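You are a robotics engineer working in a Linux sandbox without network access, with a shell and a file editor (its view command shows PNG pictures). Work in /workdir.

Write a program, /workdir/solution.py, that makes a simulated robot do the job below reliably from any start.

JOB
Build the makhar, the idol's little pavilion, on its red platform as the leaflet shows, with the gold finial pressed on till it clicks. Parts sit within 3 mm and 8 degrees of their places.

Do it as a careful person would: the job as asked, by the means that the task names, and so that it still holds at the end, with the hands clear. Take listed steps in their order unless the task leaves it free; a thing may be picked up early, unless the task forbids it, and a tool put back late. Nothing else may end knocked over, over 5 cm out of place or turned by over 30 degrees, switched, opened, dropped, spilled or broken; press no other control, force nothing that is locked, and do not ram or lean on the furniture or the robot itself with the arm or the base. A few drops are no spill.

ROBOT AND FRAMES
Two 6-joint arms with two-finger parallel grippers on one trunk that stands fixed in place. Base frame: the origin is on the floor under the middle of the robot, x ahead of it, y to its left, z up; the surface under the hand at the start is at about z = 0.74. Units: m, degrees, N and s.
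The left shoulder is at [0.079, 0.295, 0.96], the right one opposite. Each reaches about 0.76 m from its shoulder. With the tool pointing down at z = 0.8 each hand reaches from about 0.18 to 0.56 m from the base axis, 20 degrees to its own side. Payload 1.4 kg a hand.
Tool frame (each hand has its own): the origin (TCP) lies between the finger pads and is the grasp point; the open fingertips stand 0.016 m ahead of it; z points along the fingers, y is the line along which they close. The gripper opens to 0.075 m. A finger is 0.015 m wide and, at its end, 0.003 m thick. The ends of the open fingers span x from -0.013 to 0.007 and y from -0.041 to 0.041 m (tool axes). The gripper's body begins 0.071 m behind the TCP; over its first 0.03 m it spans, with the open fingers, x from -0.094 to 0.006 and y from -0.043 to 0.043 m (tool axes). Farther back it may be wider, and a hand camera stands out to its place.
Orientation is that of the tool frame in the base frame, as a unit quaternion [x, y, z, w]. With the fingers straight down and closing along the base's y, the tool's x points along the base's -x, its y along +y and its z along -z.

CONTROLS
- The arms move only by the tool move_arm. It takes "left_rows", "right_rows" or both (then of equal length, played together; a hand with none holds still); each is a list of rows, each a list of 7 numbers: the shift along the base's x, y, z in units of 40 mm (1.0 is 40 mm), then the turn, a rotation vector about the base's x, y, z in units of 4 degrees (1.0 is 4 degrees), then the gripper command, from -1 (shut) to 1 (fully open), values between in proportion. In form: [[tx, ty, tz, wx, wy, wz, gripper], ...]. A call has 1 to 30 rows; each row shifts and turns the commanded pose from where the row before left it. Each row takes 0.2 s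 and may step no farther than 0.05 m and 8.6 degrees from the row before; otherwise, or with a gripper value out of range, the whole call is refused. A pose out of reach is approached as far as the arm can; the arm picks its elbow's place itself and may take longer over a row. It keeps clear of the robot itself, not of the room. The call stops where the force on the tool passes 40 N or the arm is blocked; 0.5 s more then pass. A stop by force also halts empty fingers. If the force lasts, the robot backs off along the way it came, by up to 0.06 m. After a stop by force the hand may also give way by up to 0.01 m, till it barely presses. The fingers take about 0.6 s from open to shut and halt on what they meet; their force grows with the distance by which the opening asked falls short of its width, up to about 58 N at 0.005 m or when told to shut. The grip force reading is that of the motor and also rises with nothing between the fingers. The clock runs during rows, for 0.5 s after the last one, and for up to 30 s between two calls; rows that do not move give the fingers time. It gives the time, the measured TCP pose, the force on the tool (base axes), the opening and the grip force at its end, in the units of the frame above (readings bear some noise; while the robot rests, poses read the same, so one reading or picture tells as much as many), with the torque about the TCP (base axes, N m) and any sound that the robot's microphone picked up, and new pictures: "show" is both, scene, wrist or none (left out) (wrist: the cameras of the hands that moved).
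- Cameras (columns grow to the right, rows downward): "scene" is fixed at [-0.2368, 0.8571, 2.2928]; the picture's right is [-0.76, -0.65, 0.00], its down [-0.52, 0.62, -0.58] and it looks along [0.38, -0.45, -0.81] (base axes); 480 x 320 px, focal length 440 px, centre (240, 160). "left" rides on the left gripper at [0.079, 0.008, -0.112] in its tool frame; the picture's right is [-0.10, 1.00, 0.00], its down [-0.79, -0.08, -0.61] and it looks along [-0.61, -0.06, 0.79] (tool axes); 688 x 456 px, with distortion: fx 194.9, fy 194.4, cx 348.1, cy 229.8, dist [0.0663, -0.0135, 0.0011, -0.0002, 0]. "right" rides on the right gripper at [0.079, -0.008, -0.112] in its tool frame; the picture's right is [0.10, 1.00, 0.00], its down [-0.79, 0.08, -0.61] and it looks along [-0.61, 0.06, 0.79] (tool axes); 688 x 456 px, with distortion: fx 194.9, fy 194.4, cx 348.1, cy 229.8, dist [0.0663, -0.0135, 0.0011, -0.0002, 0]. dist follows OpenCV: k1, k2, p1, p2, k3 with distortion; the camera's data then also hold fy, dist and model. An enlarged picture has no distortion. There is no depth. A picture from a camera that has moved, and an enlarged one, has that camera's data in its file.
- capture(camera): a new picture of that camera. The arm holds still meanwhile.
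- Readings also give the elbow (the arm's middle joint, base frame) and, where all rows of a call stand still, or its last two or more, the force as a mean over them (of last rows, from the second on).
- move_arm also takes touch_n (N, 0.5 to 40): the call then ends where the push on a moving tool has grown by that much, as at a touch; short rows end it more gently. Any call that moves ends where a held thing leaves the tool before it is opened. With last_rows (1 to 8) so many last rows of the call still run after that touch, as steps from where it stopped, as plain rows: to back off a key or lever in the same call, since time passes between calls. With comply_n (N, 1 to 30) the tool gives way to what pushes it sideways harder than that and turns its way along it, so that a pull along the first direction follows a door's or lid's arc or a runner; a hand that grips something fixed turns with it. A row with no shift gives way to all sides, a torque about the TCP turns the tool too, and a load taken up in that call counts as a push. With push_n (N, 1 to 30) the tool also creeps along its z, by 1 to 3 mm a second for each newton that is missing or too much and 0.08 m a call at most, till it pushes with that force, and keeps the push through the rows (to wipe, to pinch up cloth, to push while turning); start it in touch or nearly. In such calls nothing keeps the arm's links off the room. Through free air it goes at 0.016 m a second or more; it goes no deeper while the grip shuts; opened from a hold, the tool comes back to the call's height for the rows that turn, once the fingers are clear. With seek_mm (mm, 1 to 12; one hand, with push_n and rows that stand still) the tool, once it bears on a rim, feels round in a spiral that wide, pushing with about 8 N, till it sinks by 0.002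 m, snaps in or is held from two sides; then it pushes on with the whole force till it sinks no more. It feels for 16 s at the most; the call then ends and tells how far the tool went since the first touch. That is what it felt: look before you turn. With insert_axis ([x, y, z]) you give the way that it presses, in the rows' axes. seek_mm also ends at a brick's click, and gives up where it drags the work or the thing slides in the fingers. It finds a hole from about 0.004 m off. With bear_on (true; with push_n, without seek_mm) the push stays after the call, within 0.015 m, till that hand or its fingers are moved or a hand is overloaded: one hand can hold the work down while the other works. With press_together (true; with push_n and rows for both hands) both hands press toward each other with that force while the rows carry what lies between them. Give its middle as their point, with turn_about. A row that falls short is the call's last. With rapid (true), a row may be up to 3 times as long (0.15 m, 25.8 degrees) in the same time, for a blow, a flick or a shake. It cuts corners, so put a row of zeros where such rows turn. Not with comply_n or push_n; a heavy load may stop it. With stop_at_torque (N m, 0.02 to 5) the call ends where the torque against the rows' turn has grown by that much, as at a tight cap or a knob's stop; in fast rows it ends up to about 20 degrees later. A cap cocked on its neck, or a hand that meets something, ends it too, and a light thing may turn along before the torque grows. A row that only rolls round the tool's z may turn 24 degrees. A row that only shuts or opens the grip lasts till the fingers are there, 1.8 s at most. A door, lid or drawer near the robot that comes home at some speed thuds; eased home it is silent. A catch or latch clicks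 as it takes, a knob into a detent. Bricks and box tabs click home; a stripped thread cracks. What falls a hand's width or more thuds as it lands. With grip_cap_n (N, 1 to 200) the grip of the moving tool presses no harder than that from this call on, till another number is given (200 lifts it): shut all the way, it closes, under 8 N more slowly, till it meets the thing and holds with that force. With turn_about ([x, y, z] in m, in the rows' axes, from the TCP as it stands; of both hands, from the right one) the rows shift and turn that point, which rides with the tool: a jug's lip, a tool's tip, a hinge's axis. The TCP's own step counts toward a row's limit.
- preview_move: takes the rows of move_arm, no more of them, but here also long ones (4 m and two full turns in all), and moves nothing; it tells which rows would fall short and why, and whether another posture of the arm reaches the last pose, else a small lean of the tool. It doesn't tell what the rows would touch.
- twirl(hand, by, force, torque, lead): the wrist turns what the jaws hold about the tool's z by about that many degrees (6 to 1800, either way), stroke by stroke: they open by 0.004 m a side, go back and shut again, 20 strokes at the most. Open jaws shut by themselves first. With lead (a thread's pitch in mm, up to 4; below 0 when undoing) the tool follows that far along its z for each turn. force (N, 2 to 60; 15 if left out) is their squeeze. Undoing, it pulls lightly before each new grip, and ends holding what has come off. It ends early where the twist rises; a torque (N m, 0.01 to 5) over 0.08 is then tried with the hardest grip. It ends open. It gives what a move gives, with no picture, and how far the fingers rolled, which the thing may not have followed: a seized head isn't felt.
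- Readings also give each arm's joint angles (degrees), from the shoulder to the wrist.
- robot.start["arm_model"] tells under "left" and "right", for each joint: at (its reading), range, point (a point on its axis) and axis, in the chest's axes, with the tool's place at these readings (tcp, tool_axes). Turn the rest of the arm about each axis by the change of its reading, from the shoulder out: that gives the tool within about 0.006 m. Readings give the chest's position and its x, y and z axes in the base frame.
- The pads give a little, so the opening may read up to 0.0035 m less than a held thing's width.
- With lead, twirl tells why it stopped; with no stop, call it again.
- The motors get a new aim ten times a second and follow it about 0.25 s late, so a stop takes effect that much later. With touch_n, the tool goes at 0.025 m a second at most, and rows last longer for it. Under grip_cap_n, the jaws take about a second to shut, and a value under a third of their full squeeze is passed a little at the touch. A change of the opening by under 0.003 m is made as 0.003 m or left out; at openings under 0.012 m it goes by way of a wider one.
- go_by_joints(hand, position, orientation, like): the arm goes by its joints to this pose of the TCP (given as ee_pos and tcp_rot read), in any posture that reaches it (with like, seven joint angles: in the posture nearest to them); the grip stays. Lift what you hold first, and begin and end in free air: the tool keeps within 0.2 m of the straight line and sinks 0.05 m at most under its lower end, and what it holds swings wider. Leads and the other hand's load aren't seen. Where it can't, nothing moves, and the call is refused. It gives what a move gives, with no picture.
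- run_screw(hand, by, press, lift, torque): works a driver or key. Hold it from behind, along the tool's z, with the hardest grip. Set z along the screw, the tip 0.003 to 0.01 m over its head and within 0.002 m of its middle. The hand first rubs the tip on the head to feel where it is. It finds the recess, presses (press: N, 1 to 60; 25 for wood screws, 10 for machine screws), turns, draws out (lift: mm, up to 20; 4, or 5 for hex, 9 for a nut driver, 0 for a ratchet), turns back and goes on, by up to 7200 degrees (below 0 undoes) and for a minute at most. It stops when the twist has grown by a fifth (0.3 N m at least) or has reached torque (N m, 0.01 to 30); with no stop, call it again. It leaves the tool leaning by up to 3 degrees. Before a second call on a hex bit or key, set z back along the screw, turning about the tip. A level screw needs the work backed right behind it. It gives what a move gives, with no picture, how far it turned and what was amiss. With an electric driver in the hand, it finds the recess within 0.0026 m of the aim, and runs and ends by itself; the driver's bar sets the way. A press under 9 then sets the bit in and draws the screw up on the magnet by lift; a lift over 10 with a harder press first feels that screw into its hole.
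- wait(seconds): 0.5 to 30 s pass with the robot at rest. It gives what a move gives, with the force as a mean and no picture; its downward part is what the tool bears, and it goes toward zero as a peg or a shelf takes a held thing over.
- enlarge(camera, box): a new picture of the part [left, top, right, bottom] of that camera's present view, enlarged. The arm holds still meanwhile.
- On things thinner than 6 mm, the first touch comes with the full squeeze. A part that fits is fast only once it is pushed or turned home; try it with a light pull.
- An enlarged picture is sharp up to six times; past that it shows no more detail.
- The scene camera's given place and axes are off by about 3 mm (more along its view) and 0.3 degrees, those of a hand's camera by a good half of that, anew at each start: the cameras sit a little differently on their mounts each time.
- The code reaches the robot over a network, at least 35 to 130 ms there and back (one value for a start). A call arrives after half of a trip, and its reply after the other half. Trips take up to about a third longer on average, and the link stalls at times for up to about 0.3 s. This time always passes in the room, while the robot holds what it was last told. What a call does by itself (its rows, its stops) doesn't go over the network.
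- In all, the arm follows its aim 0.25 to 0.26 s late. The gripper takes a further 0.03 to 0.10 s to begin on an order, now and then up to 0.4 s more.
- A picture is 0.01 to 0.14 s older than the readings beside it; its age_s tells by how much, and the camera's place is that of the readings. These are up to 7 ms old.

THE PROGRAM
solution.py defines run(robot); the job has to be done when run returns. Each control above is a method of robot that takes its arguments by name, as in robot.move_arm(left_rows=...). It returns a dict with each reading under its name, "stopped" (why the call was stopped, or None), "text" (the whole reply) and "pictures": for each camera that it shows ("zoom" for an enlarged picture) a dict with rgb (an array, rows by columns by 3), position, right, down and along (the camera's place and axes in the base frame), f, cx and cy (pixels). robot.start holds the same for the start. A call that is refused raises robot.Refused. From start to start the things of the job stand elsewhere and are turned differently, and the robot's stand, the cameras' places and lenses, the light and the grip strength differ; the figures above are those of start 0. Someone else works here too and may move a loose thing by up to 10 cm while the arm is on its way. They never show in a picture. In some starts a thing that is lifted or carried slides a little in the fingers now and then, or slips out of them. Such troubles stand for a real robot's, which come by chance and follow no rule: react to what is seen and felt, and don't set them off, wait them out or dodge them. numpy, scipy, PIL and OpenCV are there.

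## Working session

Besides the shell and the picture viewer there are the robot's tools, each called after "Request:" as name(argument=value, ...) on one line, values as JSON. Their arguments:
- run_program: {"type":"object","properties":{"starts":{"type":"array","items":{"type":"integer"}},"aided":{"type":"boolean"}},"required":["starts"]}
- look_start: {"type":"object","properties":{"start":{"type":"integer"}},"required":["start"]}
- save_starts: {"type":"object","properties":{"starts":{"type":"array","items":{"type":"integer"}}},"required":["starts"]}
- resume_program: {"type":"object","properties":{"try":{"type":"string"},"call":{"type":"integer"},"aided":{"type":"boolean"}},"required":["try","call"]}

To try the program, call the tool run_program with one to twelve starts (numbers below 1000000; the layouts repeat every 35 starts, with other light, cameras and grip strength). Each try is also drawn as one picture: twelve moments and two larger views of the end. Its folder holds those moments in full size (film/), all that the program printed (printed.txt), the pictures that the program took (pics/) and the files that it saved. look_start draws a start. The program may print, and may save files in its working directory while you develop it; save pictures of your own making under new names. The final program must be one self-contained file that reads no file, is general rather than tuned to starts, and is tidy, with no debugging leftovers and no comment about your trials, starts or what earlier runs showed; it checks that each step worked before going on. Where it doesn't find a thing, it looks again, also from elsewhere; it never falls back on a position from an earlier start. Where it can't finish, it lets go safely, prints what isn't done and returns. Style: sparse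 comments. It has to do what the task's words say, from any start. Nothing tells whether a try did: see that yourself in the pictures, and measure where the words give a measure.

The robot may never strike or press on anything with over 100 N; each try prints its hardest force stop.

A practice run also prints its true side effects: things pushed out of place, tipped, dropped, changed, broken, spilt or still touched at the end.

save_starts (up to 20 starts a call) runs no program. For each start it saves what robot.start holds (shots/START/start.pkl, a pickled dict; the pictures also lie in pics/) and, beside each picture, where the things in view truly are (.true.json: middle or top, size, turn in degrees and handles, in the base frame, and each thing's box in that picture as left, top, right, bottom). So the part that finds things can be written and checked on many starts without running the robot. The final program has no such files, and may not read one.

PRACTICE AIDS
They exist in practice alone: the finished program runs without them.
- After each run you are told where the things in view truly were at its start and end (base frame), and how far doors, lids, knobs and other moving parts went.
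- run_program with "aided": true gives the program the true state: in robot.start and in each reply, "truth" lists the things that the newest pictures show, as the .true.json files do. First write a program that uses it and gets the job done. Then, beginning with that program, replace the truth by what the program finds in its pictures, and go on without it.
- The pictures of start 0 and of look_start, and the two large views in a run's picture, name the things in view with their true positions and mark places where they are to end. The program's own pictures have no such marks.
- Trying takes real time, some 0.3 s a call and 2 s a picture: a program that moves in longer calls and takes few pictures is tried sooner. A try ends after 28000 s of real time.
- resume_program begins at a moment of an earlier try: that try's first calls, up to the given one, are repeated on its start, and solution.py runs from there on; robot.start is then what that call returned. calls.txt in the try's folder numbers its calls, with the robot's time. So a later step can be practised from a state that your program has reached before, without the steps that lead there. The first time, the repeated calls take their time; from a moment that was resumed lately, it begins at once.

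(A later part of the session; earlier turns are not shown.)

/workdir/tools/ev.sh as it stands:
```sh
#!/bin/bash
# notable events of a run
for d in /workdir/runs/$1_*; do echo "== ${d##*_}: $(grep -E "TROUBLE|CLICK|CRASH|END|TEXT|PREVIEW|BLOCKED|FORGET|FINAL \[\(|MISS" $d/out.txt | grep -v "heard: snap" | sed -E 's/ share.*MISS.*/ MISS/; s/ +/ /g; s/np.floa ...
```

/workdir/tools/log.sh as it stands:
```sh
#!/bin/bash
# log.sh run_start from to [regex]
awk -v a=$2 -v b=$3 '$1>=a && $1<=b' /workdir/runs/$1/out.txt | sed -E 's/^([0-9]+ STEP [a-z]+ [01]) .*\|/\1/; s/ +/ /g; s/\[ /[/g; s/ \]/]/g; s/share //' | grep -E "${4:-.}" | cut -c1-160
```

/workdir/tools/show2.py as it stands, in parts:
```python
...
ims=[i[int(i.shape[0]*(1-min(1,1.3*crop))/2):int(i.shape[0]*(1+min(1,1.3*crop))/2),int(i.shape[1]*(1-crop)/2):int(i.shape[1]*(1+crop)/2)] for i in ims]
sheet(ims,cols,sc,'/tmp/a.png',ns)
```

Request:
run_program(starts=[9,11,16,3,7,14,17,21,22,25,30,33])

```text
start 9: the program ran to its end; ended at 898 s after 993 calls; force stops 0; side effects: none; picture: runs/022_start9/film.png
truly, at the start (base frame, m): red platform middle [0.482, 0.07, 0.759], turned 15.0 degrees; yellow seat middle [0.355, 0.246, 0.76], turned 57.0 degrees; green back panel middle [0.533, -0.335, 0.812], turned 0.0 degrees; green railing middle [0.488, -0.125, 0.779], turned -90.0 degrees; green railing middle [0.488, -0.225, 0.779], turned -90.0 degrees; cream pillar middle [0.66, -0.345, 0.859], turned -90.0 degrees; cream pillar middle [0.66, -0.265, 0.859], turned -90.0 degrees; cream pillar middle [0.66, -0.185, 0.859], turned -90.0 degrees; cream pillar middle [0.66, -0.105, 0.859], turned -90.0 degrees; red beam middle [0.384, -0.175, 0.766], turned -90.0 degrees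; orange arch middle [0.422, -0.288, 0.765], turned 4.0 degrees; red beam middle [0.438, -0.175, 0.766], turned -90.0 degrees; orange arch middle [0.599, -0.18, 0.783], turned -90.0 degrees; red roof middle [0.593, 0.315, 0.794], turned -90.0 degrees; yellow corner dome middle [0.576, 0.45, 0.768], turned 160.0 degrees; yellow corner dome middle [0.394, 0.472, 0.768], turned 67.0 degrees
truly, at the end (base frame, m): red platform middle [0.482, 0.069, 0.759], turned 15.0 degrees; yellow seat middle [0.481, 0.074, 0.777], turned 15.0 degrees; green back panel middle [0.468, 0.123, 0.816], turned 15.0 degrees; green railing middle [0.558, 0.089, 0.783], turned -75.0 degrees; green railing middle [0.407, 0.05, 0.783], turned 105.0 degrees; cream pillar middle [0.421, -0.004, 0.857], turned -74.0 degrees; cream pillar middle [0.572, 0.036, 0.857], turned -60.0 degrees; cream pillar middle [0.393, 0.103, 0.857], turned -67.0 degrees; cream pillar middle [0.543, 0.143, 0.857], turned -59.0 degrees; red beam middle [0.558, 0.089, 0.924], turned -75.0 degrees; orange arch middle [0.497, 0.016, 0.915], turned -165.0 degrees; red beam middle [0.407, 0.049, 0.924], turned -75.0 degrees; orange arch middle [0.469, 0.123, 0.915], turned -165.0 degrees; red roof middle [0.482, 0.07, 0.984], turned -165.0 degrees; yellow corner dome middle [0.572, 0.036, 0.964], turned 64.0 degrees; yellow corner dome middle [0.422, -0.003, 0.964], turned 16.0 degrees

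start 11: the program ran to its end; ended at 972 s after 1024 calls; force stops 0; side effects: none; picture: runs/022_start11/film.png
truly, at the start (base frame, m): red platform middle [0.467, 0.065, 0.759], turned 7.0 degrees; yellow seat middle [0.353, 0.24, 0.761], turned -90.0 degrees; green back panel middle [0.483, -0.335, 0.812], turned 0.0 degrees; green railing middle [0.438, -0.125, 0.779], turned -90.0 degrees; green railing middle [0.438, -0.225, 0.779], turned -90.0 degrees; cream pillar middle [0.61, -0.345, 0.859], turned -90.0 degrees; cream pillar middle [0.61, -0.265, 0.859], turned -90.0 degrees; cream pillar middle [0.61, -0.185, 0.859], turned -90.0 degrees; cream pillar middle [0.61, -0.105, 0.859], turned -90.0 degrees; red beam middle [0.334, -0.175, 0.766], turned -90.0 degrees; orange arch middle [0.493, -0.18, 0.783], turned -90.0 degrees; red beam middle [0.388, -0.175, 0.766], turned -90.0 degrees; orange arch middle [0.549, -0.18, 0.783], turned -90.0 degrees; red roof middle [0.543, 0.315, 0.794], turned -90.0 degrees; yellow corner dome middle [0.537, 0.555, 0.756], turned 49.0 degrees; yellow corner dome middle [0.319, 0.542, 0.756], turned 108.0 degrees
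truly, at the end (base frame, m): red platform middle [0.467, 0.065, 0.759], turned 7.0 degrees; yellow seat middle [0.466, 0.07, 0.777], turned -83.0 degrees; green back panel middle [0.46, 0.119, 0.816], turned 7.0 degrees; green railing middle [0.544, 0.074, 0.783], turned -83.0 degrees; green railing middle [0.389, 0.055, 0.783], turned -83.0 degrees; cream pillar middle [0.383, 0.11, 0.857], turned -38.0 degrees; cream pillar middle [0.551, 0.02, 0.857], turned -53.0 degrees; cream pillar middle [0.538, 0.129, 0.857], turned -23.0 degrees; cream pillar middle [0.396, 0.001, 0.857], turned -98.0 degrees; red beam middle [0.544, 0.074, 0.924], turned -83.0 degrees; orange arch middle [0.46, 0.119, 0.915], turned -173.0 degrees; red beam middle [0.389, 0.055, 0.924], turned -83.0 degrees; orange arch middle [0.474, 0.011, 0.915], turned -173.0 degrees; red roof middle [0.466, 0.065, 0.984], turned -173.0 degrees; yellow corner dome middle [0.538, 0.129, 0.964], turned 0.0 degrees; yellow corner dome middle [0.396, 0.001, 0.964], turned -150.0 degrees

start 16: the program ran to its end; ended at 969 s after 1038 calls; force stops 0; side effects: none; picture: runs/022_start16/film.png
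truly, at the start (base frame, m): red platform middle [0.465, 0.125, 0.759], turned -14.0 degrees; yellow seat middle [0.393, 0.296, 0.761], turned 80.0 degrees; green back panel middle [0.533, -0.285, 0.812], turned 0.0 degrees; green railing middle [0.488, -0.075, 0.779], turned -90.0 degrees; green railing middle [0.488, -0.175, 0.779], turned -90.0 degrees; cream pillar middle [0.66, -0.295, 0.859], turned -90.0 degrees; cream pillar middle [0.66, -0.215, 0.859], turned -90.0 degrees; cream pillar middle [0.66, -0.135, 0.859], turned -90.0 degrees; cream pillar middle [0.66, -0.055, 0.859], turned -90.0 degrees; red beam middle [0.384, -0.125, 0.766], turned -90.0 degrees; orange arch middle [0.543, -0.13, 0.783], turned -90.0 degrees; red beam middle [0.438, -0.125, 0.766], turned -90.0 degrees; orange arch middle [0.599, -0.13, 0.783], turned -90.0 degrees; red roof middle [0.593, 0.365, 0.794], turned -90.0 degrees; yellow corner dome middle [0.432, 0.608, 0.756], turned 18.0 degrees; yellow corner dome middle [0.569, 0.598, 0.756], turned 158.0 degrees
truly, at the end (base frame, m): red platform middle [0.465, 0.125, 0.759], turned -14.0 degrees; yellow seat middle [0.466, 0.13, 0.777], turned 76.0 degrees; green back panel middle [0.478, 0.179, 0.816], turned 166.0 degrees; green railing middle [0.54, 0.107, 0.783], turned -104.0 degrees; green railing middle [0.389, 0.144, 0.783], turned -104.0 degrees; cream pillar middle [0.527, 0.053, 0.857], turned -59.0 degrees; cream pillar middle [0.402, 0.198, 0.857], turned -44.0 degrees; cream pillar middle [0.553, 0.16, 0.857], turned -27.0 degrees; cream pillar middle [0.376, 0.091, 0.857], turned -74.0 degrees; red beam middle [0.541, 0.106, 0.924], turned -104.0 degrees; orange arch middle [0.478, 0.178, 0.915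], turned -14.0 degrees; red beam middle [0.389, 0.144, 0.924], turned -104.0 degrees; orange arch middle [0.451, 0.072, 0.915], turned 166.0 degrees; red roof middle [0.464, 0.126, 0.984], turned 166.0 degrees; yellow corner dome middle [0.375, 0.091, 0.964], turned 104.0 degrees; yellow corner dome middle [0.553, 0.16, 0.964], turned 112.0 degrees

start 3: the program ran to its end; ended at 938 s after 996 calls; force stops 0; side effects: none; picture: runs/022_start3/film.png
truly, at the start (base frame, m): red platform middle [0.507, 0.05, 0.759], turned -94.0 degrees; yellow seat middle [0.32, 0.241, 0.761], turned 140.0 degrees; green back panel middle [0.483, -0.335, 0.812], turned 0.0 degrees; green railing middle [0.438, -0.125, 0.779], turned -90.0 degrees; green railing middle [0.438, -0.225, 0.779], turned -90.0 degrees; cream pillar middle [0.61, -0.345, 0.859], turned -90.0 degrees; cream pillar middle [0.61, -0.265, 0.859], turned -90.0 degrees; cream pillar middle [0.61, -0.185, 0.859], turned -90.0 degrees; cream pillar middle [0.61, -0.105, 0.859], turned -90.0 degrees; red beam middle [0.334, -0.175, 0.766], turned -90.0 degrees; orange arch middle [0.493, -0.18, 0.783], turned -90.0 degrees; red beam middle [0.388, -0.175, 0.766], turned -90.0 degrees; orange arch middle [0.549, -0.18, 0.783], turned -90.0 degrees; red roof middle [0.543, 0.315, 0.794], turned -90.0 degrees; yellow corner dome middle [0.423, 0.523, 0.756], turned -150.0 degrees; yellow corner dome middle [0.37, 0.449, 0.768], turned 33.0 degrees
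truly, at the end (base frame, m): red platform middle [0.506, 0.05, 0.759], turned -94.0 degrees; yellow seat middle [0.512, 0.049, 0.777], turned -94.0 degrees; green back panel middle [0.561, 0.046, 0.816], turned 86.0 degrees; green railing middle [0.512, 0.127, 0.783], turned -4.0 degrees; green railing middle [0.501, -0.028, 0.783], turned 176.0 degrees; cream pillar middle [0.556, -0.032, 0.857], turned -65.0 degrees; cream pillar middle [0.457, 0.131, 0.857], turned -48.0 degrees; cream pillar middle [0.567, 0.124, 0.857], turned -94.0 degrees; cream pillar middle [0.446, -0.024, 0.857], turned -94.0 degrees; red beam middle [0.512, 0.128, 0.924], turned -4.0 degrees; orange arch middle [0.562, 0.046, 0.915], turned -94.0 degrees; red beam middle [0.502, -0.028, 0.924], turned 176.0 degrees; orange arch middle [0.452, 0.053, 0.915], turned -94.0 degrees; red roof middle [0.507, 0.05, 0.984], turned -94.0 degrees; yellow corner dome middle [0.446, -0.025, 0.964], turned 136.0 degrees; yellow corner dome middle [0.557, -0.032, 0.964], turned 70.0 degrees

start 7: the program ran to its end; ended at 1406 s after 1367 calls; force stops 0; side effects: none; picture: runs/022_start7/film.png
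truly, at the start (base frame, m): red platform middle [0.472, -0.083, 0.759], turned -86.0 degrees; yellow seat middle [0.278, 0.089, 0.761], turned -107.0 degrees; green back panel middle [0.433, -0.485, 0.812], turned 0.0 degrees; green railing middle [0.388, -0.275, 0.779], turned -90.0 degrees; green railing middle [0.388, -0.375, 0.779], turned -90.0 degrees; cream pillar middle [0.56, -0.495, 0.859], turned -90.0 degrees; cream pillar middle [0.56, -0.415, 0.859], turned -90.0 degrees; cream pillar middle [0.56, -0.335, 0.859], turned -90.0 degrees; cream pillar middle [0.56, -0.255, 0.859], turned -90.0 degrees; red beam middle [0.284, -0.325, 0.766], turned -90.0 degrees; orange arch middle [0.443, -0.33, 0.783], turned -90.0 degrees; red beam middle [0.338, -0.325, 0.766], turned -90.0 degrees; orange arch middle [0.499, -0.33, 0.783], turned -90.0 degrees; red roof middle [0.493, 0.165, 0.794], turned -90.0 degrees; yellow corner dome middle [0.354, 0.401, 0.756], turned 110.0 degrees; yellow corner dome middle [0.309, 0.333, 0.768], turned 17.0 degrees
truly, at the end (base frame, m): red platform middle [0.472, -0.083, 0.759], turned -85.0 degrees; yellow seat middle [0.477, -0.083, 0.777], turned -175.0 degrees; green back panel middle [0.527, -0.079, 0.816], turned 95.0 degrees; green railing middle [0.479, -0.161, 0.783], turned -175.0 degrees; green railing middle [0.467, -0.005, 0.783], turned 5.0 degrees; cream pillar middle [0.521, -0.001, 0.857], turned -41.0 degrees; cream pillar middle [0.533, -0.157, 0.857], turned -57.0 degrees; cream pillar middle [0.424, -0.166, 0.857], turned -115.0 degrees; cream pillar middle [0.411, -0.01, 0.857], turned -71.0 degrees; red beam middle [0.478, -0.161, 0.924], turned -176.0 degrees; orange arch middle [0.418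, -0.088, 0.915], turned 94.0 degrees; red beam middle [0.466, -0.006, 0.924], turned 4.0 degrees; orange arch middle [0.527, -0.079, 0.915], turned -86.0 degrees; red roof middle [0.471, -0.084, 0.984], turned -86.0 degrees; yellow corner dome middle [0.411, -0.01, 0.964], turned -109.0 degrees; yellow corner dome middle [0.533, -0.156, 0.964], turned -8.0 degrees

start 14: the program ran to its end; ended at 1047 s after 1043 calls; force stops 0; side effects: none; picture: runs/022_start14/film.png
truly, at the start (base frame, m): red platform middle [0.508, 0.016, 0.759], turned -88.0 degrees; yellow seat middle [0.294, 0.188, 0.758], turned 58.0 degrees; green back panel middle [0.483, -0.385, 0.812], turned 0.0 degrees; green railing middle [0.438, -0.175, 0.779], turned -90.0 degrees; green railing middle [0.438, -0.275, 0.779], turned -90.0 degrees; cream pillar middle [0.61, -0.395, 0.859], turned -90.0 degrees; cream pillar middle [0.61, -0.315, 0.859], turned -90.0 degrees; cream pillar middle [0.61, -0.235, 0.859], turned -90.0 degrees; cream pillar middle [0.61, -0.155, 0.859], turned -90.0 degrees; red beam middle [0.334, -0.225, 0.766], turned -90.0 degrees; orange arch middle [0.493, -0.23, 0.783], turned -90.0 degrees; red beam middle [0.388, -0.225, 0.766], turned -90.0 degrees; orange arch middle [0.549, -0.23, 0.783], turned -90.0 degrees; red roof middle [0.543, 0.265, 0.794], turned -90.0 degrees; yellow corner dome middle [0.477, 0.466, 0.756], turned -98.0 degrees; yellow corner dome middle [0.409, 0.379, 0.768], turned 5.0 degrees
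truly, at the end (base frame, m): red platform middle [0.508, 0.015, 0.759], turned -88.0 degrees; yellow seat middle [0.512, 0.015, 0.777], turned -88.0 degrees; green back panel middle [0.561, 0.018, 0.816], turned 92.0 degrees; green railing middle [0.505, 0.093, 0.783], turned 2.0 degrees; green railing middle [0.511, -0.062, 0.783], turned 2.0 degrees; cream pillar middle [0.45, 0.091, 0.857], turned -28.0 degrees; cream pillar middle [0.566, -0.06, 0.857], turned -59.0 degrees; cream pillar middle [0.455, -0.064, 0.857], turned -28.0 degrees; cream pillar middle [0.56, 0.095, 0.857], turned -88.0 degrees; red beam middle [0.505, 0.094, 0.924], turned 2.0 degrees; orange arch middle [0.453, 0.014, 0.915], turned -88.0 degrees; red beam middle [0.51, -0.062, 0.924], turned -178.0 degrees; orange arch middle [0.563, 0.017, 0.915], turned -88.0 degrees; red roof middle [0.507, 0.015, 0.984], turned -88.0 degrees; yellow corner dome middle [0.45, 0.091, 0.964], turned 18.0 degrees; yellow corner dome middle [0.566, -0.06, 0.964], turned 36.0 degrees

start 17: the program ran to its end; ended at 1036 s after 1046 calls; force stops 0; side effects: none; picture: runs/022_start17/film.png
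truly, at the start (base frame, m): red platform middle [0.462, -0.091, 0.759], turned -82.0 degrees; yellow seat middle [0.265, 0.091, 0.761], turned 62.0 degrees; green back panel middle [0.433, -0.485, 0.812], turned 0.0 degrees; green railing middle [0.388, -0.275, 0.779], turned -90.0 degrees; green railing middle [0.388, -0.375, 0.779], turned -90.0 degrees; cream pillar middle [0.56, -0.495, 0.859], turned -90.0 degrees; cream pillar middle [0.56, -0.415, 0.859], turned -90.0 degrees; cream pillar middle [0.56, -0.335, 0.859], turned -90.0 degrees; cream pillar middle [0.56, -0.255, 0.859], turned -90.0 degrees; red beam middle [0.284, -0.325, 0.766], turned -90.0 degrees; orange arch middle [0.443, -0.33, 0.783], turned -90.0 degrees; red beam middle [0.338, -0.325, 0.766], turned -90.0 degrees; orange arch middle [0.499, -0.33, 0.783], turned -90.0 degrees; red roof middle [0.493, 0.165, 0.794], turned -90.0 degrees; yellow corner dome middle [0.223, 0.28, 0.752], turned 86.0 degrees; yellow corner dome middle [0.484, 0.342, 0.768], turned -36.0 degrees
truly, at the end (base frame, m): red platform middle [0.462, -0.091, 0.759], turned -82.0 degrees; yellow seat middle [0.467, -0.09, 0.777], turned 8.0 degrees; green back panel middle [0.516, -0.083, 0.816], turned -82.0 degrees; green railing middle [0.473, -0.168, 0.783], turned -172.0 degrees; green railing middle [0.45, -0.014, 0.783], turned 8.0 degrees; cream pillar middle [0.505, -0.006, 0.857], turned -55.0 degrees; cream pillar middle [0.527, -0.16, 0.857], turned -80.0 degrees; cream pillar middle [0.396, -0.021, 0.857], turned 8.0 degrees; cream pillar middle [0.418, -0.176, 0.857], turned -51.0 degrees; red beam middle [0.473, -0.168, 0.924], turned -172.0 degrees; orange arch middle [0.407, -0.099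, 0.915], turned -82.0 degrees; red beam middle [0.451, -0.014, 0.924], turned -172.0 degrees; orange arch middle [0.516, -0.083, 0.915], turned 98.0 degrees; red roof middle [0.461, -0.09, 0.984], turned -82.0 degrees; yellow corner dome middle [0.396, -0.022, 0.964], turned -97.0 degrees; yellow corner dome middle [0.527, -0.16, 0.964], turned -85.0 degrees

start 21: the program ran to its end; ended at 1033 s after 999 calls; force stops 0; side effects: none; picture: runs/022_start21/film.png
truly, at the start (base frame, m): red platform middle [0.498, -0.036, 0.759], turned -85.0 degrees; yellow seat middle [0.299, 0.144, 0.759], turned 32.0 degrees; green back panel middle [0.483, -0.435, 0.812], turned 0.0 degrees; green railing middle [0.438, -0.225, 0.779], turned -90.0 degrees; green railing middle [0.438, -0.325, 0.779], turned -90.0 degrees; cream pillar middle [0.61, -0.445, 0.859], turned -90.0 degrees; cream pillar middle [0.61, -0.365, 0.859], turned -90.0 degrees; cream pillar middle [0.61, -0.285, 0.859], turned -90.0 degrees; cream pillar middle [0.61, -0.205, 0.859], turned -90.0 degrees; red beam middle [0.334, -0.275, 0.766], turned -90.0 degrees; orange arch middle [0.493, -0.28, 0.783], turned -90.0 degrees; red beam middle [0.388, -0.275, 0.766], turned -90.0 degrees; orange arch middle [0.549, -0.28, 0.783], turned -90.0 degrees; red roof middle [0.543, 0.215, 0.794], turned -90.0 degrees; yellow corner dome middle [0.499, 0.359, 0.768], turned -105.0 degrees; yellow corner dome middle [0.362, 0.433, 0.756], turned -128.0 degrees
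truly, at the end (base frame, m): red platform middle [0.498, -0.036, 0.759], turned -85.0 degrees; yellow seat middle [0.503, -0.036, 0.777], turned -85.0 degrees; green back panel middle [0.552, -0.031, 0.816], turned 95.0 degrees; green railing middle [0.492, 0.042, 0.783], turned -175.0 degrees; green railing middle [0.504, -0.114, 0.783], turned 5.0 degrees; cream pillar middle [0.546, 0.046, 0.857], turned -53.0 degrees; cream pillar middle [0.449, -0.119, 0.857], turned -26.0 degrees; cream pillar middle [0.559, -0.109, 0.857], turned -70.0 degrees; cream pillar middle [0.436, 0.037, 0.857], turned -55.0 degrees; red beam middle [0.505, -0.114, 0.924], turned 5.0 degrees; orange arch middle [0.553, -0.031, 0.915], turned -85.0 degrees; red beam middle [0.492, 0.042, 0.924], turned -175.0 degrees; orange arch middle [0.443, -0.04, 0.915], turned -85.0 degrees; red roof middle [0.497, -0.037, 0.984], turned -85.0 degrees; yellow corner dome middle [0.546, 0.046, 0.964], turned -137.0 degrees; yellow corner dome middle [0.559, -0.109, 0.964], turned -169.0 degrees

start 22: the program ran to its end; ended at 1047 s after 1041 calls; force stops 0; side effects: none; picture: runs/022_start22/film.png
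truly, at the start (base frame, m): red platform middle [0.49, 0.061, 0.759], turned -89.0 degrees; yellow seat middle [0.353, 0.24, 0.761], turned -90.0 degrees; green back panel middle [0.481, -0.333, 0.812], turned 1.0 degrees; green railing middle [0.433, -0.124, 0.779], turned -89.0 degrees; green railing middle [0.434, -0.224, 0.779], turned -89.0 degrees; cream pillar middle [0.608, -0.341, 0.859], turned -89.0 degrees; cream pillar middle [0.607, -0.261, 0.859], turned -89.0 degrees; cream pillar middle [0.605, -0.181, 0.859], turned -89.0 degrees; cream pillar middle [0.604, -0.101, 0.859], turned -89.0 degrees; red beam middle [0.329, -0.175, 0.766], turned -89.0 degrees; orange arch middle [0.488, -0.178, 0.783], turned -89.0 degrees; red beam middle [0.383, -0.174, 0.766], turned -89.0 degrees; orange arch middle [0.544, -0.177, 0.783], turned -89.0 degrees; red roof middle [0.543, 0.315, 0.794], turned -90.0 degrees; yellow corner dome middle [0.476, 0.537, 0.75], turned 10.0 degrees; yellow corner dome middle [0.27, 0.448, 0.752], turned -96.0 degrees
truly, at the end (base frame, m): red platform middle [0.49, 0.061, 0.759], turned -90.0 degrees; yellow seat middle [0.495, 0.061, 0.777], turned -180.0 degrees; green back panel middle [0.545, 0.062, 0.816], turned 90.0 degrees; green railing middle [0.489, 0.139, 0.783], turned 0.0 degrees; green railing middle [0.49, -0.017, 0.783], turned -179.0 degrees; cream pillar middle [0.435, -0.018, 0.857], turned -30.0 degrees; cream pillar middle [0.546, -0.017, 0.857], turned -59.0 degrees; cream pillar middle [0.434, 0.138, 0.857], turned -59.0 degrees; cream pillar middle [0.545, 0.139, 0.857], turned -74.0 degrees; red beam middle [0.489, 0.139, 0.924], turned 0.0 degrees; orange arch middle [0.545, 0.061,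 0.915], turned -90.0 degrees; red beam middle [0.491, -0.017, 0.924], turned 0.0 degrees; orange arch middle [0.434, 0.061, 0.915], turned -90.0 degrees; red roof middle [0.489, 0.061, 0.984], turned -90.0 degrees; yellow corner dome middle [0.435, -0.017, 0.964], turned -88.0 degrees; yellow corner dome middle [0.434, 0.139, 0.964], turned -1.0 degrees

start 25: the program ran to its end; ended at 954 s after 1049 calls; force stops 0; side effects: none; picture: runs/022_start25/film.png
truly, at the start (base frame, m): red platform middle [0.483, 0.025, 0.759], turned -91.0 degrees; yellow seat middle [0.286, 0.396, 0.756], turned -69.0 degrees; green back panel middle [0.483, -0.385, 0.812], turned 0.0 degrees; green railing middle [0.438, -0.175, 0.779], turned -90.0 degrees; green railing middle [0.438, -0.275, 0.779], turned -90.0 degrees; cream pillar middle [0.61, -0.395, 0.859], turned -90.0 degrees; cream pillar middle [0.61, -0.315, 0.859], turned -90.0 degrees; cream pillar middle [0.61, -0.235, 0.859], turned -90.0 degrees; cream pillar middle [0.61, -0.155, 0.859], turned -90.0 degrees; red beam middle [0.334, -0.225, 0.766], turned -90.0 degrees; orange arch middle [0.493, -0.23, 0.783], turned -90.0 degrees; red beam middle [0.388, -0.225, 0.766], turned -90.0 degrees; orange arch middle [0.549, -0.23, 0.783], turned -90.0 degrees; red roof middle [0.543, 0.265, 0.794], turned -90.0 degrees; yellow corner dome middle [0.372, 0.427, 0.768], turned -117.0 degrees; yellow corner dome middle [0.428, 0.483, 0.752], turned 1.0 degrees
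truly, at the end (base frame, m): red platform middle [0.483, 0.025, 0.759], turned -91.0 degrees; yellow seat middle [0.488, 0.025, 0.777], turned -1.0 degrees; green back panel middle [0.538, 0.024, 0.816], turned 89.0 degrees; green railing middle [0.484, 0.102, 0.783], turned -1.0 degrees; green railing middle [0.482, -0.054, 0.783], turned -1.0 degrees; cream pillar middle [0.429, 0.103, 0.857], turned -31.0 degrees; cream pillar middle [0.537, -0.054, 0.857], turned -61.0 degrees; cream pillar middle [0.427, -0.053, 0.857], turned -90.0 degrees; cream pillar middle [0.539, 0.102, 0.857], turned -92.0 degrees; red beam middle [0.483, 0.103, 0.924], turned -1.0 degrees; orange arch middle [0.538, 0.023, 0.915], turned -91.0 degrees; red beam middle [0.482, -0.053, 0.924], turned 179.0 degrees; orange arch middle [0.427, 0.025, 0.915], turned -91.0 degrees; red roof middle [0.483, 0.025, 0.984], turned -91.0 degrees; yellow corner dome middle [0.429, 0.104, 0.964], turned -90.0 degrees; yellow corner dome middle [0.427, -0.053, 0.964], turned -120.0 degrees

start 30: the program ran to its end; ended at 1090 s after 1071 calls; force stops 0; side effects: none; picture: runs/022_start30/film.png
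truly, at the start (base frame, m): red platform middle [0.455, -0.097, 0.759], turned -95.0 degrees; yellow seat middle [0.303, 0.09, 0.761], turned -90.0 degrees; green back panel middle [0.433, -0.485, 0.812], turned 0.0 degrees; green railing middle [0.388, -0.275, 0.779], turned -90.0 degrees; green railing middle [0.388, -0.375, 0.779], turned -90.0 degrees; cream pillar middle [0.56, -0.495, 0.859], turned -90.0 degrees; cream pillar middle [0.56, -0.415, 0.859], turned -90.0 degrees; cream pillar middle [0.56, -0.335, 0.859], turned -90.0 degrees; cream pillar middle [0.56, -0.255, 0.859], turned -90.0 degrees; red beam middle [0.284, -0.325, 0.766], turned -90.0 degrees; orange arch middle [0.443, -0.33, 0.783], turned -90.0 degrees; red beam middle [0.338, -0.325, 0.766], turned -90.0 degrees; orange arch middle [0.499, -0.33, 0.783], turned -90.0 degrees; red roof middle [0.493, 0.165, 0.794], turned -90.0 degrees; yellow corner dome middle [0.219, 0.291, 0.752], turned -91.0 degrees; yellow corner dome middle [0.382, 0.248, 0.768], turned -160.0 degrees
truly, at the end (base frame, m): red platform middle [0.455, -0.097, 0.759], turned -95.0 degrees; yellow seat middle [0.46, -0.098, 0.777], turned 175.0 degrees; green back panel middle [0.509, -0.102, 0.816], turned 85.0 degrees; green railing middle [0.448, -0.175, 0.783], turned 175.0 degrees; green railing middle [0.462, -0.02, 0.783], turned -5.0 degrees; cream pillar middle [0.517, -0.025, 0.857], turned -65.0 degrees; cream pillar middle [0.502, -0.18, 0.857], turned -96.0 degrees; cream pillar middle [0.407, -0.015, 0.857], turned -5.0 degrees; cream pillar middle [0.393, -0.17, 0.857], turned -35.0 degrees; red beam middle [0.448, -0.175, 0.924], turned 175.0 degrees; orange arch middle [0.4, -0.092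, 0.915], turned -95.0 degrees; red beam middle [0.462, -0.02, 0.924], turned -5.0 degrees; orange arch middle [0.509, -0.102, 0.915], turned -95.0 degrees; red roof middle [0.454, -0.098, 0.984], turned -95.0 degrees; yellow corner dome middle [0.407, -0.015, 0.964], turned 116.0 degrees; yellow corner dome middle [0.502, -0.18, 0.964], turned 159.0 degrees

start 33: the program ran to its end; ended at 931 s after 1001 calls; force stops 0; side effects: none; picture: runs/022_start33/film.png
truly, at the start (base frame, m): red platform middle [0.461, 0.013, 0.759], turned 77.0 degrees; yellow seat middle [0.403, 0.19, 0.761], turned -90.0 degrees; green back panel middle [0.533, -0.385, 0.812], turned 0.0 degrees; green railing middle [0.488, -0.175, 0.779], turned -90.0 degrees; green railing middle [0.488, -0.275, 0.779], turned -90.0 degrees; cream pillar middle [0.66, -0.395, 0.859], turned -90.0 degrees; cream pillar middle [0.66, -0.315, 0.859], turned -90.0 degrees; cream pillar middle [0.66, -0.235, 0.859], turned -90.0 degrees; cream pillar middle [0.66, -0.155, 0.859], turned -90.0 degrees; red beam middle [0.384, -0.225, 0.766], turned -90.0 degrees; orange arch middle [0.543, -0.23, 0.783], turned -90.0 degrees; red beam middle [0.438, -0.225, 0.766], turned -90.0 degrees; orange arch middle [0.599, -0.23, 0.783], turned -90.0 degrees; red roof middle [0.593, 0.265, 0.794], turned -90.0 degrees; yellow corner dome middle [0.475, 0.467, 0.756], turned -120.0 degrees; yellow corner dome middle [0.359, 0.491, 0.756], turned -161.0 degrees
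truly, at the end (base frame, m): red platform middle [0.461, 0.013, 0.759], turned 77.0 degrees; yellow seat middle [0.456, 0.014, 0.777], turned 167.0 degrees; green back panel middle [0.407, 0.025, 0.816], turned 77.0 degrees; green railing middle [0.443, -0.063, 0.783], turned 167.0 degrees; green railing middle [0.478, 0.089, 0.783], turned -13.0 degrees; cream pillar middle [0.424, 0.101, 0.857], turned -64.0 degrees; cream pillar middle [0.497, -0.075, 0.857], turned -72.0 degrees; cream pillar middle [0.39, -0.051, 0.857], turned -14.0 degrees; cream pillar middle [0.531, 0.077, 0.857], turned -40.0 degrees; red beam middle [0.444, -0.063, 0.924], turned 167.0 degrees; orange arch middle [0.514, 0.001, 0.915], turned -103.0 degrees; red beam middle [0.478, 0.09, 0.924], turned 167.0 degrees; orange arch middle [0.407, 0.025, 0.915], turned -103.0 degrees; red roof middle [0.46, 0.014, 0.984], turned -103.0 degrees; yellow corner dome middle [0.423, 0.102, 0.964], turned -140.0 degrees; yellow corner dome middle [0.39, -0.051, 0.964], turned -56.0 degrees
```

```bash
cd /workdir; tools/ev.sh 022 80 22; cat runs/022_*/printed.txt | head; python tools/ins.py 022 | head -12; grep -h "ROLL" runs/022_*/out.txt | cut -c1-120
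```

```text
== start11: 41 r corner dome MISS|403 BLOCKED 14.0 of 16.8|598 r arch MISS|647 l roof MISS|650 TROUBLE the roof isn't where it was|653 l roof MISS|1001 CLICK True|1024 END placed 20 cpu 58|
== start14: 863 r orange dome MISS|866 TROUBLE the orange dome isn't where it was|868 l orange dome MISS|1021 CLICK True|1043 END placed 20 cpu 52|
== start16: 196 r railing MISS|315 BLOCKED 9.8 of 12.0|1014 CLICK True|1038 END placed 20 cpu 57|
== start17: 418 r pillar MISS|885 l green dome MISS|888 TROUBLE the green dome isn't where it was|891 l green dome MISS|1015 CLICK True|1033 l arch MISS|1038 FINAL [('arch', 1, ([0.58, 0.46]))]|1046 END placed 20 cpu 70|
== start21: 881 r green dome MISS|976 CLICK True|999 END placed 20 cpu 54|
== start22: 181 BLOCKED 7.8 of 12.0|754 l corner dome MISS|757 TROUBLE the corner dome isn't where it was|760 l corner dome MISS|1016 CLICK True|1041 END placed 20 cpu 59|
== start25: 331 BLOCKED 14.3 of 16.8|591 BLOCKED 34.4 of 33.0|607 BLOCKED 36.3 of 33.0|609 r pillar MISS|635 r arch MISS|979 r platform MISS|1021 CLICK True|1049 END placed 20 cpu 47|
== start3: 574 r arch MISS|969 CLICK True|996 END placed 20 cpu 44|
== start30: 348 BLOCKED 14.0 of 16.8|453 r pillar MISS|741 l corner dome MISS|744 TROUBLE the corner dome isn't where it was|747 l corner dome MISS|891 r corner dome MISS|1044 CLICK True|1071 END placed 20 cpu 62|
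== start33: 316 TROUBLE the fingers don't get round the back panel|978 CLICK True|1001 END placed 20 cpu 46|
== start7: 626 TEXT stopped in row 1 (right hand): the held thing left the tool; the comman|631 TROUBLE the arch slipped out|634 r arch MISS|639 l roof MISS|641 l arch MISS|649 r arch MISS|672 TROUBLE the fingers don't get round the arch|720 BLOCKED 23.7 of 33.0|725 TROUBLE the arch has turned in the fingers|729 l pillar MISS|737 BLOCKED 9.5 of 33.0|741 l pillar MISS|1048 r green dome MISS|1093 BLOCKED 33.6 of 34.0|1116 BLOCKED 33.5 of 34.0|1139 BLOCKED 33.4 of 34.0|1162 BLOCKED 33.6 of 34.0|1210 BLOCKED 33.4 of 34.0|1211 TROUBLE the green dome won't go in|1292 TROUBLE the fingers don't get round the finial|1340 CLICK True|1353 l back panel MISS|
== start9: 9 l arch MISS|37 r arch MISS|171 l railing MISS|755 l corner dome MISS|758 TROUBLE the corner dome isn't where it was|762 l corner dome MISS|972 CLICK True|993 END placed 20 cpu 52|
seat {1: 12} seated mean [-0.  -0.3 -0.2  0.  -0.  -0. ] sd [0.4 0.5 0.4 0.1 0.1 0.1]
railing {1: 23, 2: 1} seated mean [-0.2 -0.1 -0.3 -0.   0.   0. ] sd [0.4 0.5 0.5 0.1 0.1 0.1]
back {1: 11, 2: 1} seated mean [ 0.   0.2 -0.5  0.1 -0.1 -0. ] sd [0.5 0.3 0.5 0.1 0.1 0.1]
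pillar {1: 45, 2: 3} seated mean [-0.  -0.2 -0.2 -0.1  0.  -0. ] sd [0.7 0.6 0.5 0.1 0.2 0.1]
beam {1: 24} seated mean [-0.3 -0.1 -0.3  0.   0.  -0. ] sd [0.9 0.7 0.5 0.2 0.2 0.1]
arch {0: 1, 1: 23, 2: 1, 3: 1} seated mean [-0.1  0.  -0.1  0.  -0.1 -0. ] sd [0.7 0.7 0.6 0.2 0.4 0.1]
roof {1: 12} seated mean [-0.1 -0.2 -0.1 -0.1  0.1  0. ] sd [0.7 0.5 0.3 0.1 0.2 0.1]
corner {1: 48} seated mean [ 0.1 -0.1 -0.3  0.  -0.1  0. ] sd [0.7 0.6 0.5 0.2 0.3 0.1]
orange {1: 12} seated mean [ 0.4 -0.1 -0.2 -0.  -0.1 -0. ] sd [0.7 0.5 0.4 0.2 0.3 0.1]
green {1: 12, 6: 1} seated mean [ 0.3 -0.2  0.1  0.1 -0.2 -0. ] sd [0.6 0.4 0.5 0.2 0.6 0.1]
finial {1: 12} seated mean [-0.  -0.   0.9  0.  -0.1 -0.1] sd [0.5 0.5 0.4 0.2 0.2 0.1]
96 ROLL finial left [-1.67 -9.86  0.  ] [0.39 0.17 0.77] [ 0.18  0.4  -0.9 ] 4.0000000000000036
```

```bash
cd /workdir; cat > tools/ends.py <<'EOF'
import sys,glob,cv2,numpy as np
ims=[]
for d in sorted(glob.glob(f'/workdir/runs/{sys.argv[1]}_*')):
    a=cv2.imread(sorted(glob.glob(d+'/film/*'))[-1]); h=cv2.cvtColor(a,cv2.COLOR_BGR2HSV)
    m=((h[...,0]>4)&(h[...,0]<14)&(h[...,1]>190)&(h[...,2]>130)).astype(np.float32); g=((h[...,0]>45)&(h[...,0]<85)&(h[...,1]>110)).astype(np.float32)
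    s=cv2.blur(m,(61,61))*np.sqrt(cv2.blur(g,(61,61))+1e-4); y,x=np.unravel_index(s.argmax(),s.shape)
    y=int(np.clip(y+20,110,290)); x=int(np.clip(x,110,530))
    c=cv2.resize(a[y-110:y+110,x-110:x+110],(330,330),interpolation=cv2.INTER_CUBIC); cv2.putText(c,d.split('_')[-1],(4,16),0,.55,(0,0,255),2); ims.append(c)
ims+=[0*ims[0]]*(-len(ims)%4)
cv2.imwrite('/tmp/a.png',cv2.vconcat([cv2.hconcat(ims[k:k+4]) for k in range(0,len(ims),4)]))
EOF
python tools/ends.py 022; tools/log.sh 022_start7 605 790 | grep -vE "STEP|LOOK.*platform|LOOK.*pillar.*#|OBSERVER" | cut -c1-135 | head -60; grep "^626 TEXT" runs/022_start7/out.txt
```

```text
607 SEATED [-0.79 0.34 0.46 -0.32 -0.34 0.06]
613 LOOK right arch 0.83 n 172 q 0.87 s 1 [-1.14 -1.49 -0.27 -0.32 0.75 -0.57] #261
613 PLACED arch [1.5 0.76] [-0.16 -1.25 0.81 -0.3 -0.6 -0.36] 0
613 CHECKPOINT arch real 949 cpu 31 sim 586
613 PLAN arch [0.4]
613 PICK arch right rest [0.44 -0.34 0.81] lean 23 grasp [-5.45 0. 11.32] [0.38 0. -0.92]
615 TRAVEL right 2 [0.44 -0.35 0.85] [-1.87 2.35 0.46 0.26 -0.43 0.08] care 1
616 LOOK right arch 0.96 n 175 q 0.96 s 3 [-1.02 -0.38 0.09 0.15 0.02 -0.13] #262
618 LOOK right arch 0.94 n 171 q 0.96 s 7 [1.18 0.69 -0.14 0.04 -0.07 0.06] #263
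621 WIDTH 21.1 for 22.0
624 LOOK right arch 0.94 n 148 q 0.71 s 16 [4.36 -0.67 -23.6 2.12 -0.87 -0.19] 12 #264
624 HELD [24.37 2.1] width 22.1
624 INSERT arch right [0. -0.06 0.19] lean 21 [28.42 27.59 72.07 72.37 19.03 -64.82]
626 TEXT stopped in row 1 (right hand): the held thing left the tool; the commanded pose is now the measured one []
628 TRAVEL left 2 [0.26 0.44 1.03] [-0.44 -0.51 1.77 0.04 -0.07 0.03] care 1
631 TROUBLE the arch slipped out
632 TRAVEL right 2 [0.33 -0.13 1.] [-6.49 0.68 -9.06 1.06 1.08 -0.07] care 1
634 LOOK right arch 0.91 n 147 q 0.21 s 17 [23.88 1.82 6.58 -3.05 -7.21 -2.29] MISS #266
635 LOOK right arch 0.91 n 153 q 0.22 s 22 [29.5 6.44 -0.26 3.15 -1.24 -0.46] MISS #268
637 TRAVEL left 2 [0.3 0.28 1.02] [-0.58 0.73 -0.46 0.19 0.18 0.09] care 1
637 TOUR left 0 
639 LOOK left roof 0.91 n 300 q 0.19 s 6 [3.82 -2.03 0.37 -0.34 0.11 0.95] MISS #270
640 LOOK left rack 0.28 n 43 q 0.87 s 1 [-0. 0.08 -0.39 0.05 0.02 0.07] #271
641 LOOK left arch 0.85 n 172 q 0.41 s 25 [-22.68 3.76 -26.91 1.17 -13.39 0.09] MISS #272
643 IDENT left [0.49 0.23 0.75] roof n 300 q 0.98 s 1 tilt 0 {'roof': 0.99} #273
645 TRAVEL right 2 [0.3 -0.28 1.02] [-6.59 3.03 -7.62 1.22 -0.52 0.29] care 1
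645 TOUR right 0 
647 LOOK right roof 0.89 n 300 q 0.97 s 1 [0. -0.29 0.74 0.13 -0.04 -0.08] #275
648 LOOK right rack 0.96 n 183 q 0.99 s 1 [-0.56 0.23 0.03 -0.06 0.09 -0.01] #276
649 LOOK right arch 0.89 n 175 q 0.16 s 2 [-4.13 -0.36 4.58 4.62 0.35 0.38] MISS #277
651 IDENT right [0.44 -0.33 0.8] arch n 211 q 0.95 s 1 tilt 0 {'arch': 0.95} #278
653 TRAVEL left 2 [0.29 0.09 1.] [-1.11 1.3 0.88 0.09 -0.07 -0.15] care 1
653 TOUR left 1 []
655 LOOK left roof 1.00 n 300 q 0.97 s 1 [0.03 -0.45 -0.11 0.05 -0.01 0.] #280
656 LOOK left rack 0.80 n 156 q 0.99 s 1 [0.03 0.13 -0.5 0.03 0.04 0.06] #281
657 LOOK left arch 0.94 n 207 q 0.93 s 2 [0.42 0.6 -0.61 -0.1 -0.19 -0.13] #282
657 PLAN arch [0.5]
657 PICK arch right rest [0.44 -0.33 0.81] lean 15 grasp [-1.09 0. 13.54] [-0.26 -0. -0.97]
659 TRAVEL right 2 [0.44 -0.34 0.85] [-3.37 0.54 -7.38 -0.55 -1.18 -0.81] care 1
660 LOOK right arch 1.00 n 112 q 0.99 s 2 [-0.69 -0.15 0.58 0.05 0. -0.15] #283
662 LOOK right arch 0.93 n 88 q 0.99 s 3 [-0.41 0.68 0.09 0. -0.02 0.1] #284
664 LOOK right arch 0.90 n 61 q 0.98 s 0 [0.05 0.24 0.11 0. 0. 0.] #285
672 TROUBLE the fingers don't get round the arch
672 PLAN arch [0.5]
672 PICK arch right rest [0.44 -0.33 0.81] lean 15 grasp [-1.09 -0. 13.54] [-0.26 0. -0.97]
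674 TRAVEL right 3 [0.44 -0.32 0.85] [-6.23 1.67 -7.56 0.4 1.03 -0.83] care 1
675 LOOK right arch 0.98 n 174 q 0.99 s 1 [-1.81 -0.63 -0.67 0.18 -0.21 0.3] #286
677 LOOK right arch 0.93 n 125 q 0.99 s 5 [0.13 -1.16 0.18 0.02 -0.01 -0.14] #287
680 WIDTH 21.1 for 22.0
683 LOOK right arch 0.83 n 83 q 0.99 s 0 [0.14 0.09 0.73 0.15 -0.14 -0.08] #288
683 HELD [1.45 0.17] width 21.1
683 INSERT arch right [0. -0.06 0.19] lean 15 [19.41 24.42 86.7 65.03 14.41 105.33]
685 TRAVEL left 2 [0.28 -0.08 1.01] [-0.41 -0.04 -1.02 0.33 -0.05 -0.05] care 1
687 TRAVEL left 2 [0.26 0.44 1.03] [1.28 0.04 0.73 0.57 -0.2 -0.02] care 1
691 TRAVEL right 5 [0.42 -0.09 0.99] [-3.37 -2.42 -1.55 -0.39 -2.65 -0.26] care 1
693 TRAVEL left 2 [0.32 0.06 1.02] [-1.25 2.08 0.28 0.13 0.06 -0.05] care 1
694 LOOK right arch 0.83 n 83 q 0.98 s 5 [0.21 -0.46 -1.87 -0.86 -0.11 0.19] #289
697 LOOK left arch 0.85 n 163 q 0.85 s 9 [-1.22 1.58 -2.46 -0.01 0.11 0.4] #292
703 LOOK right arch 0.83 n 83 q 0.99 s 0 [0.04 0.01 -0.3 -0.14 -0.01 0.06] #293
706 LOOK left arch 0.84 n 142 q 0.83 s 2 [-0.39 1.2 0.37 0.2 -0.11 0.1] #296
626 TEXT stopped in row 1 (right hand): the held thing left the tool; the commanded pose is now the measured one []
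```

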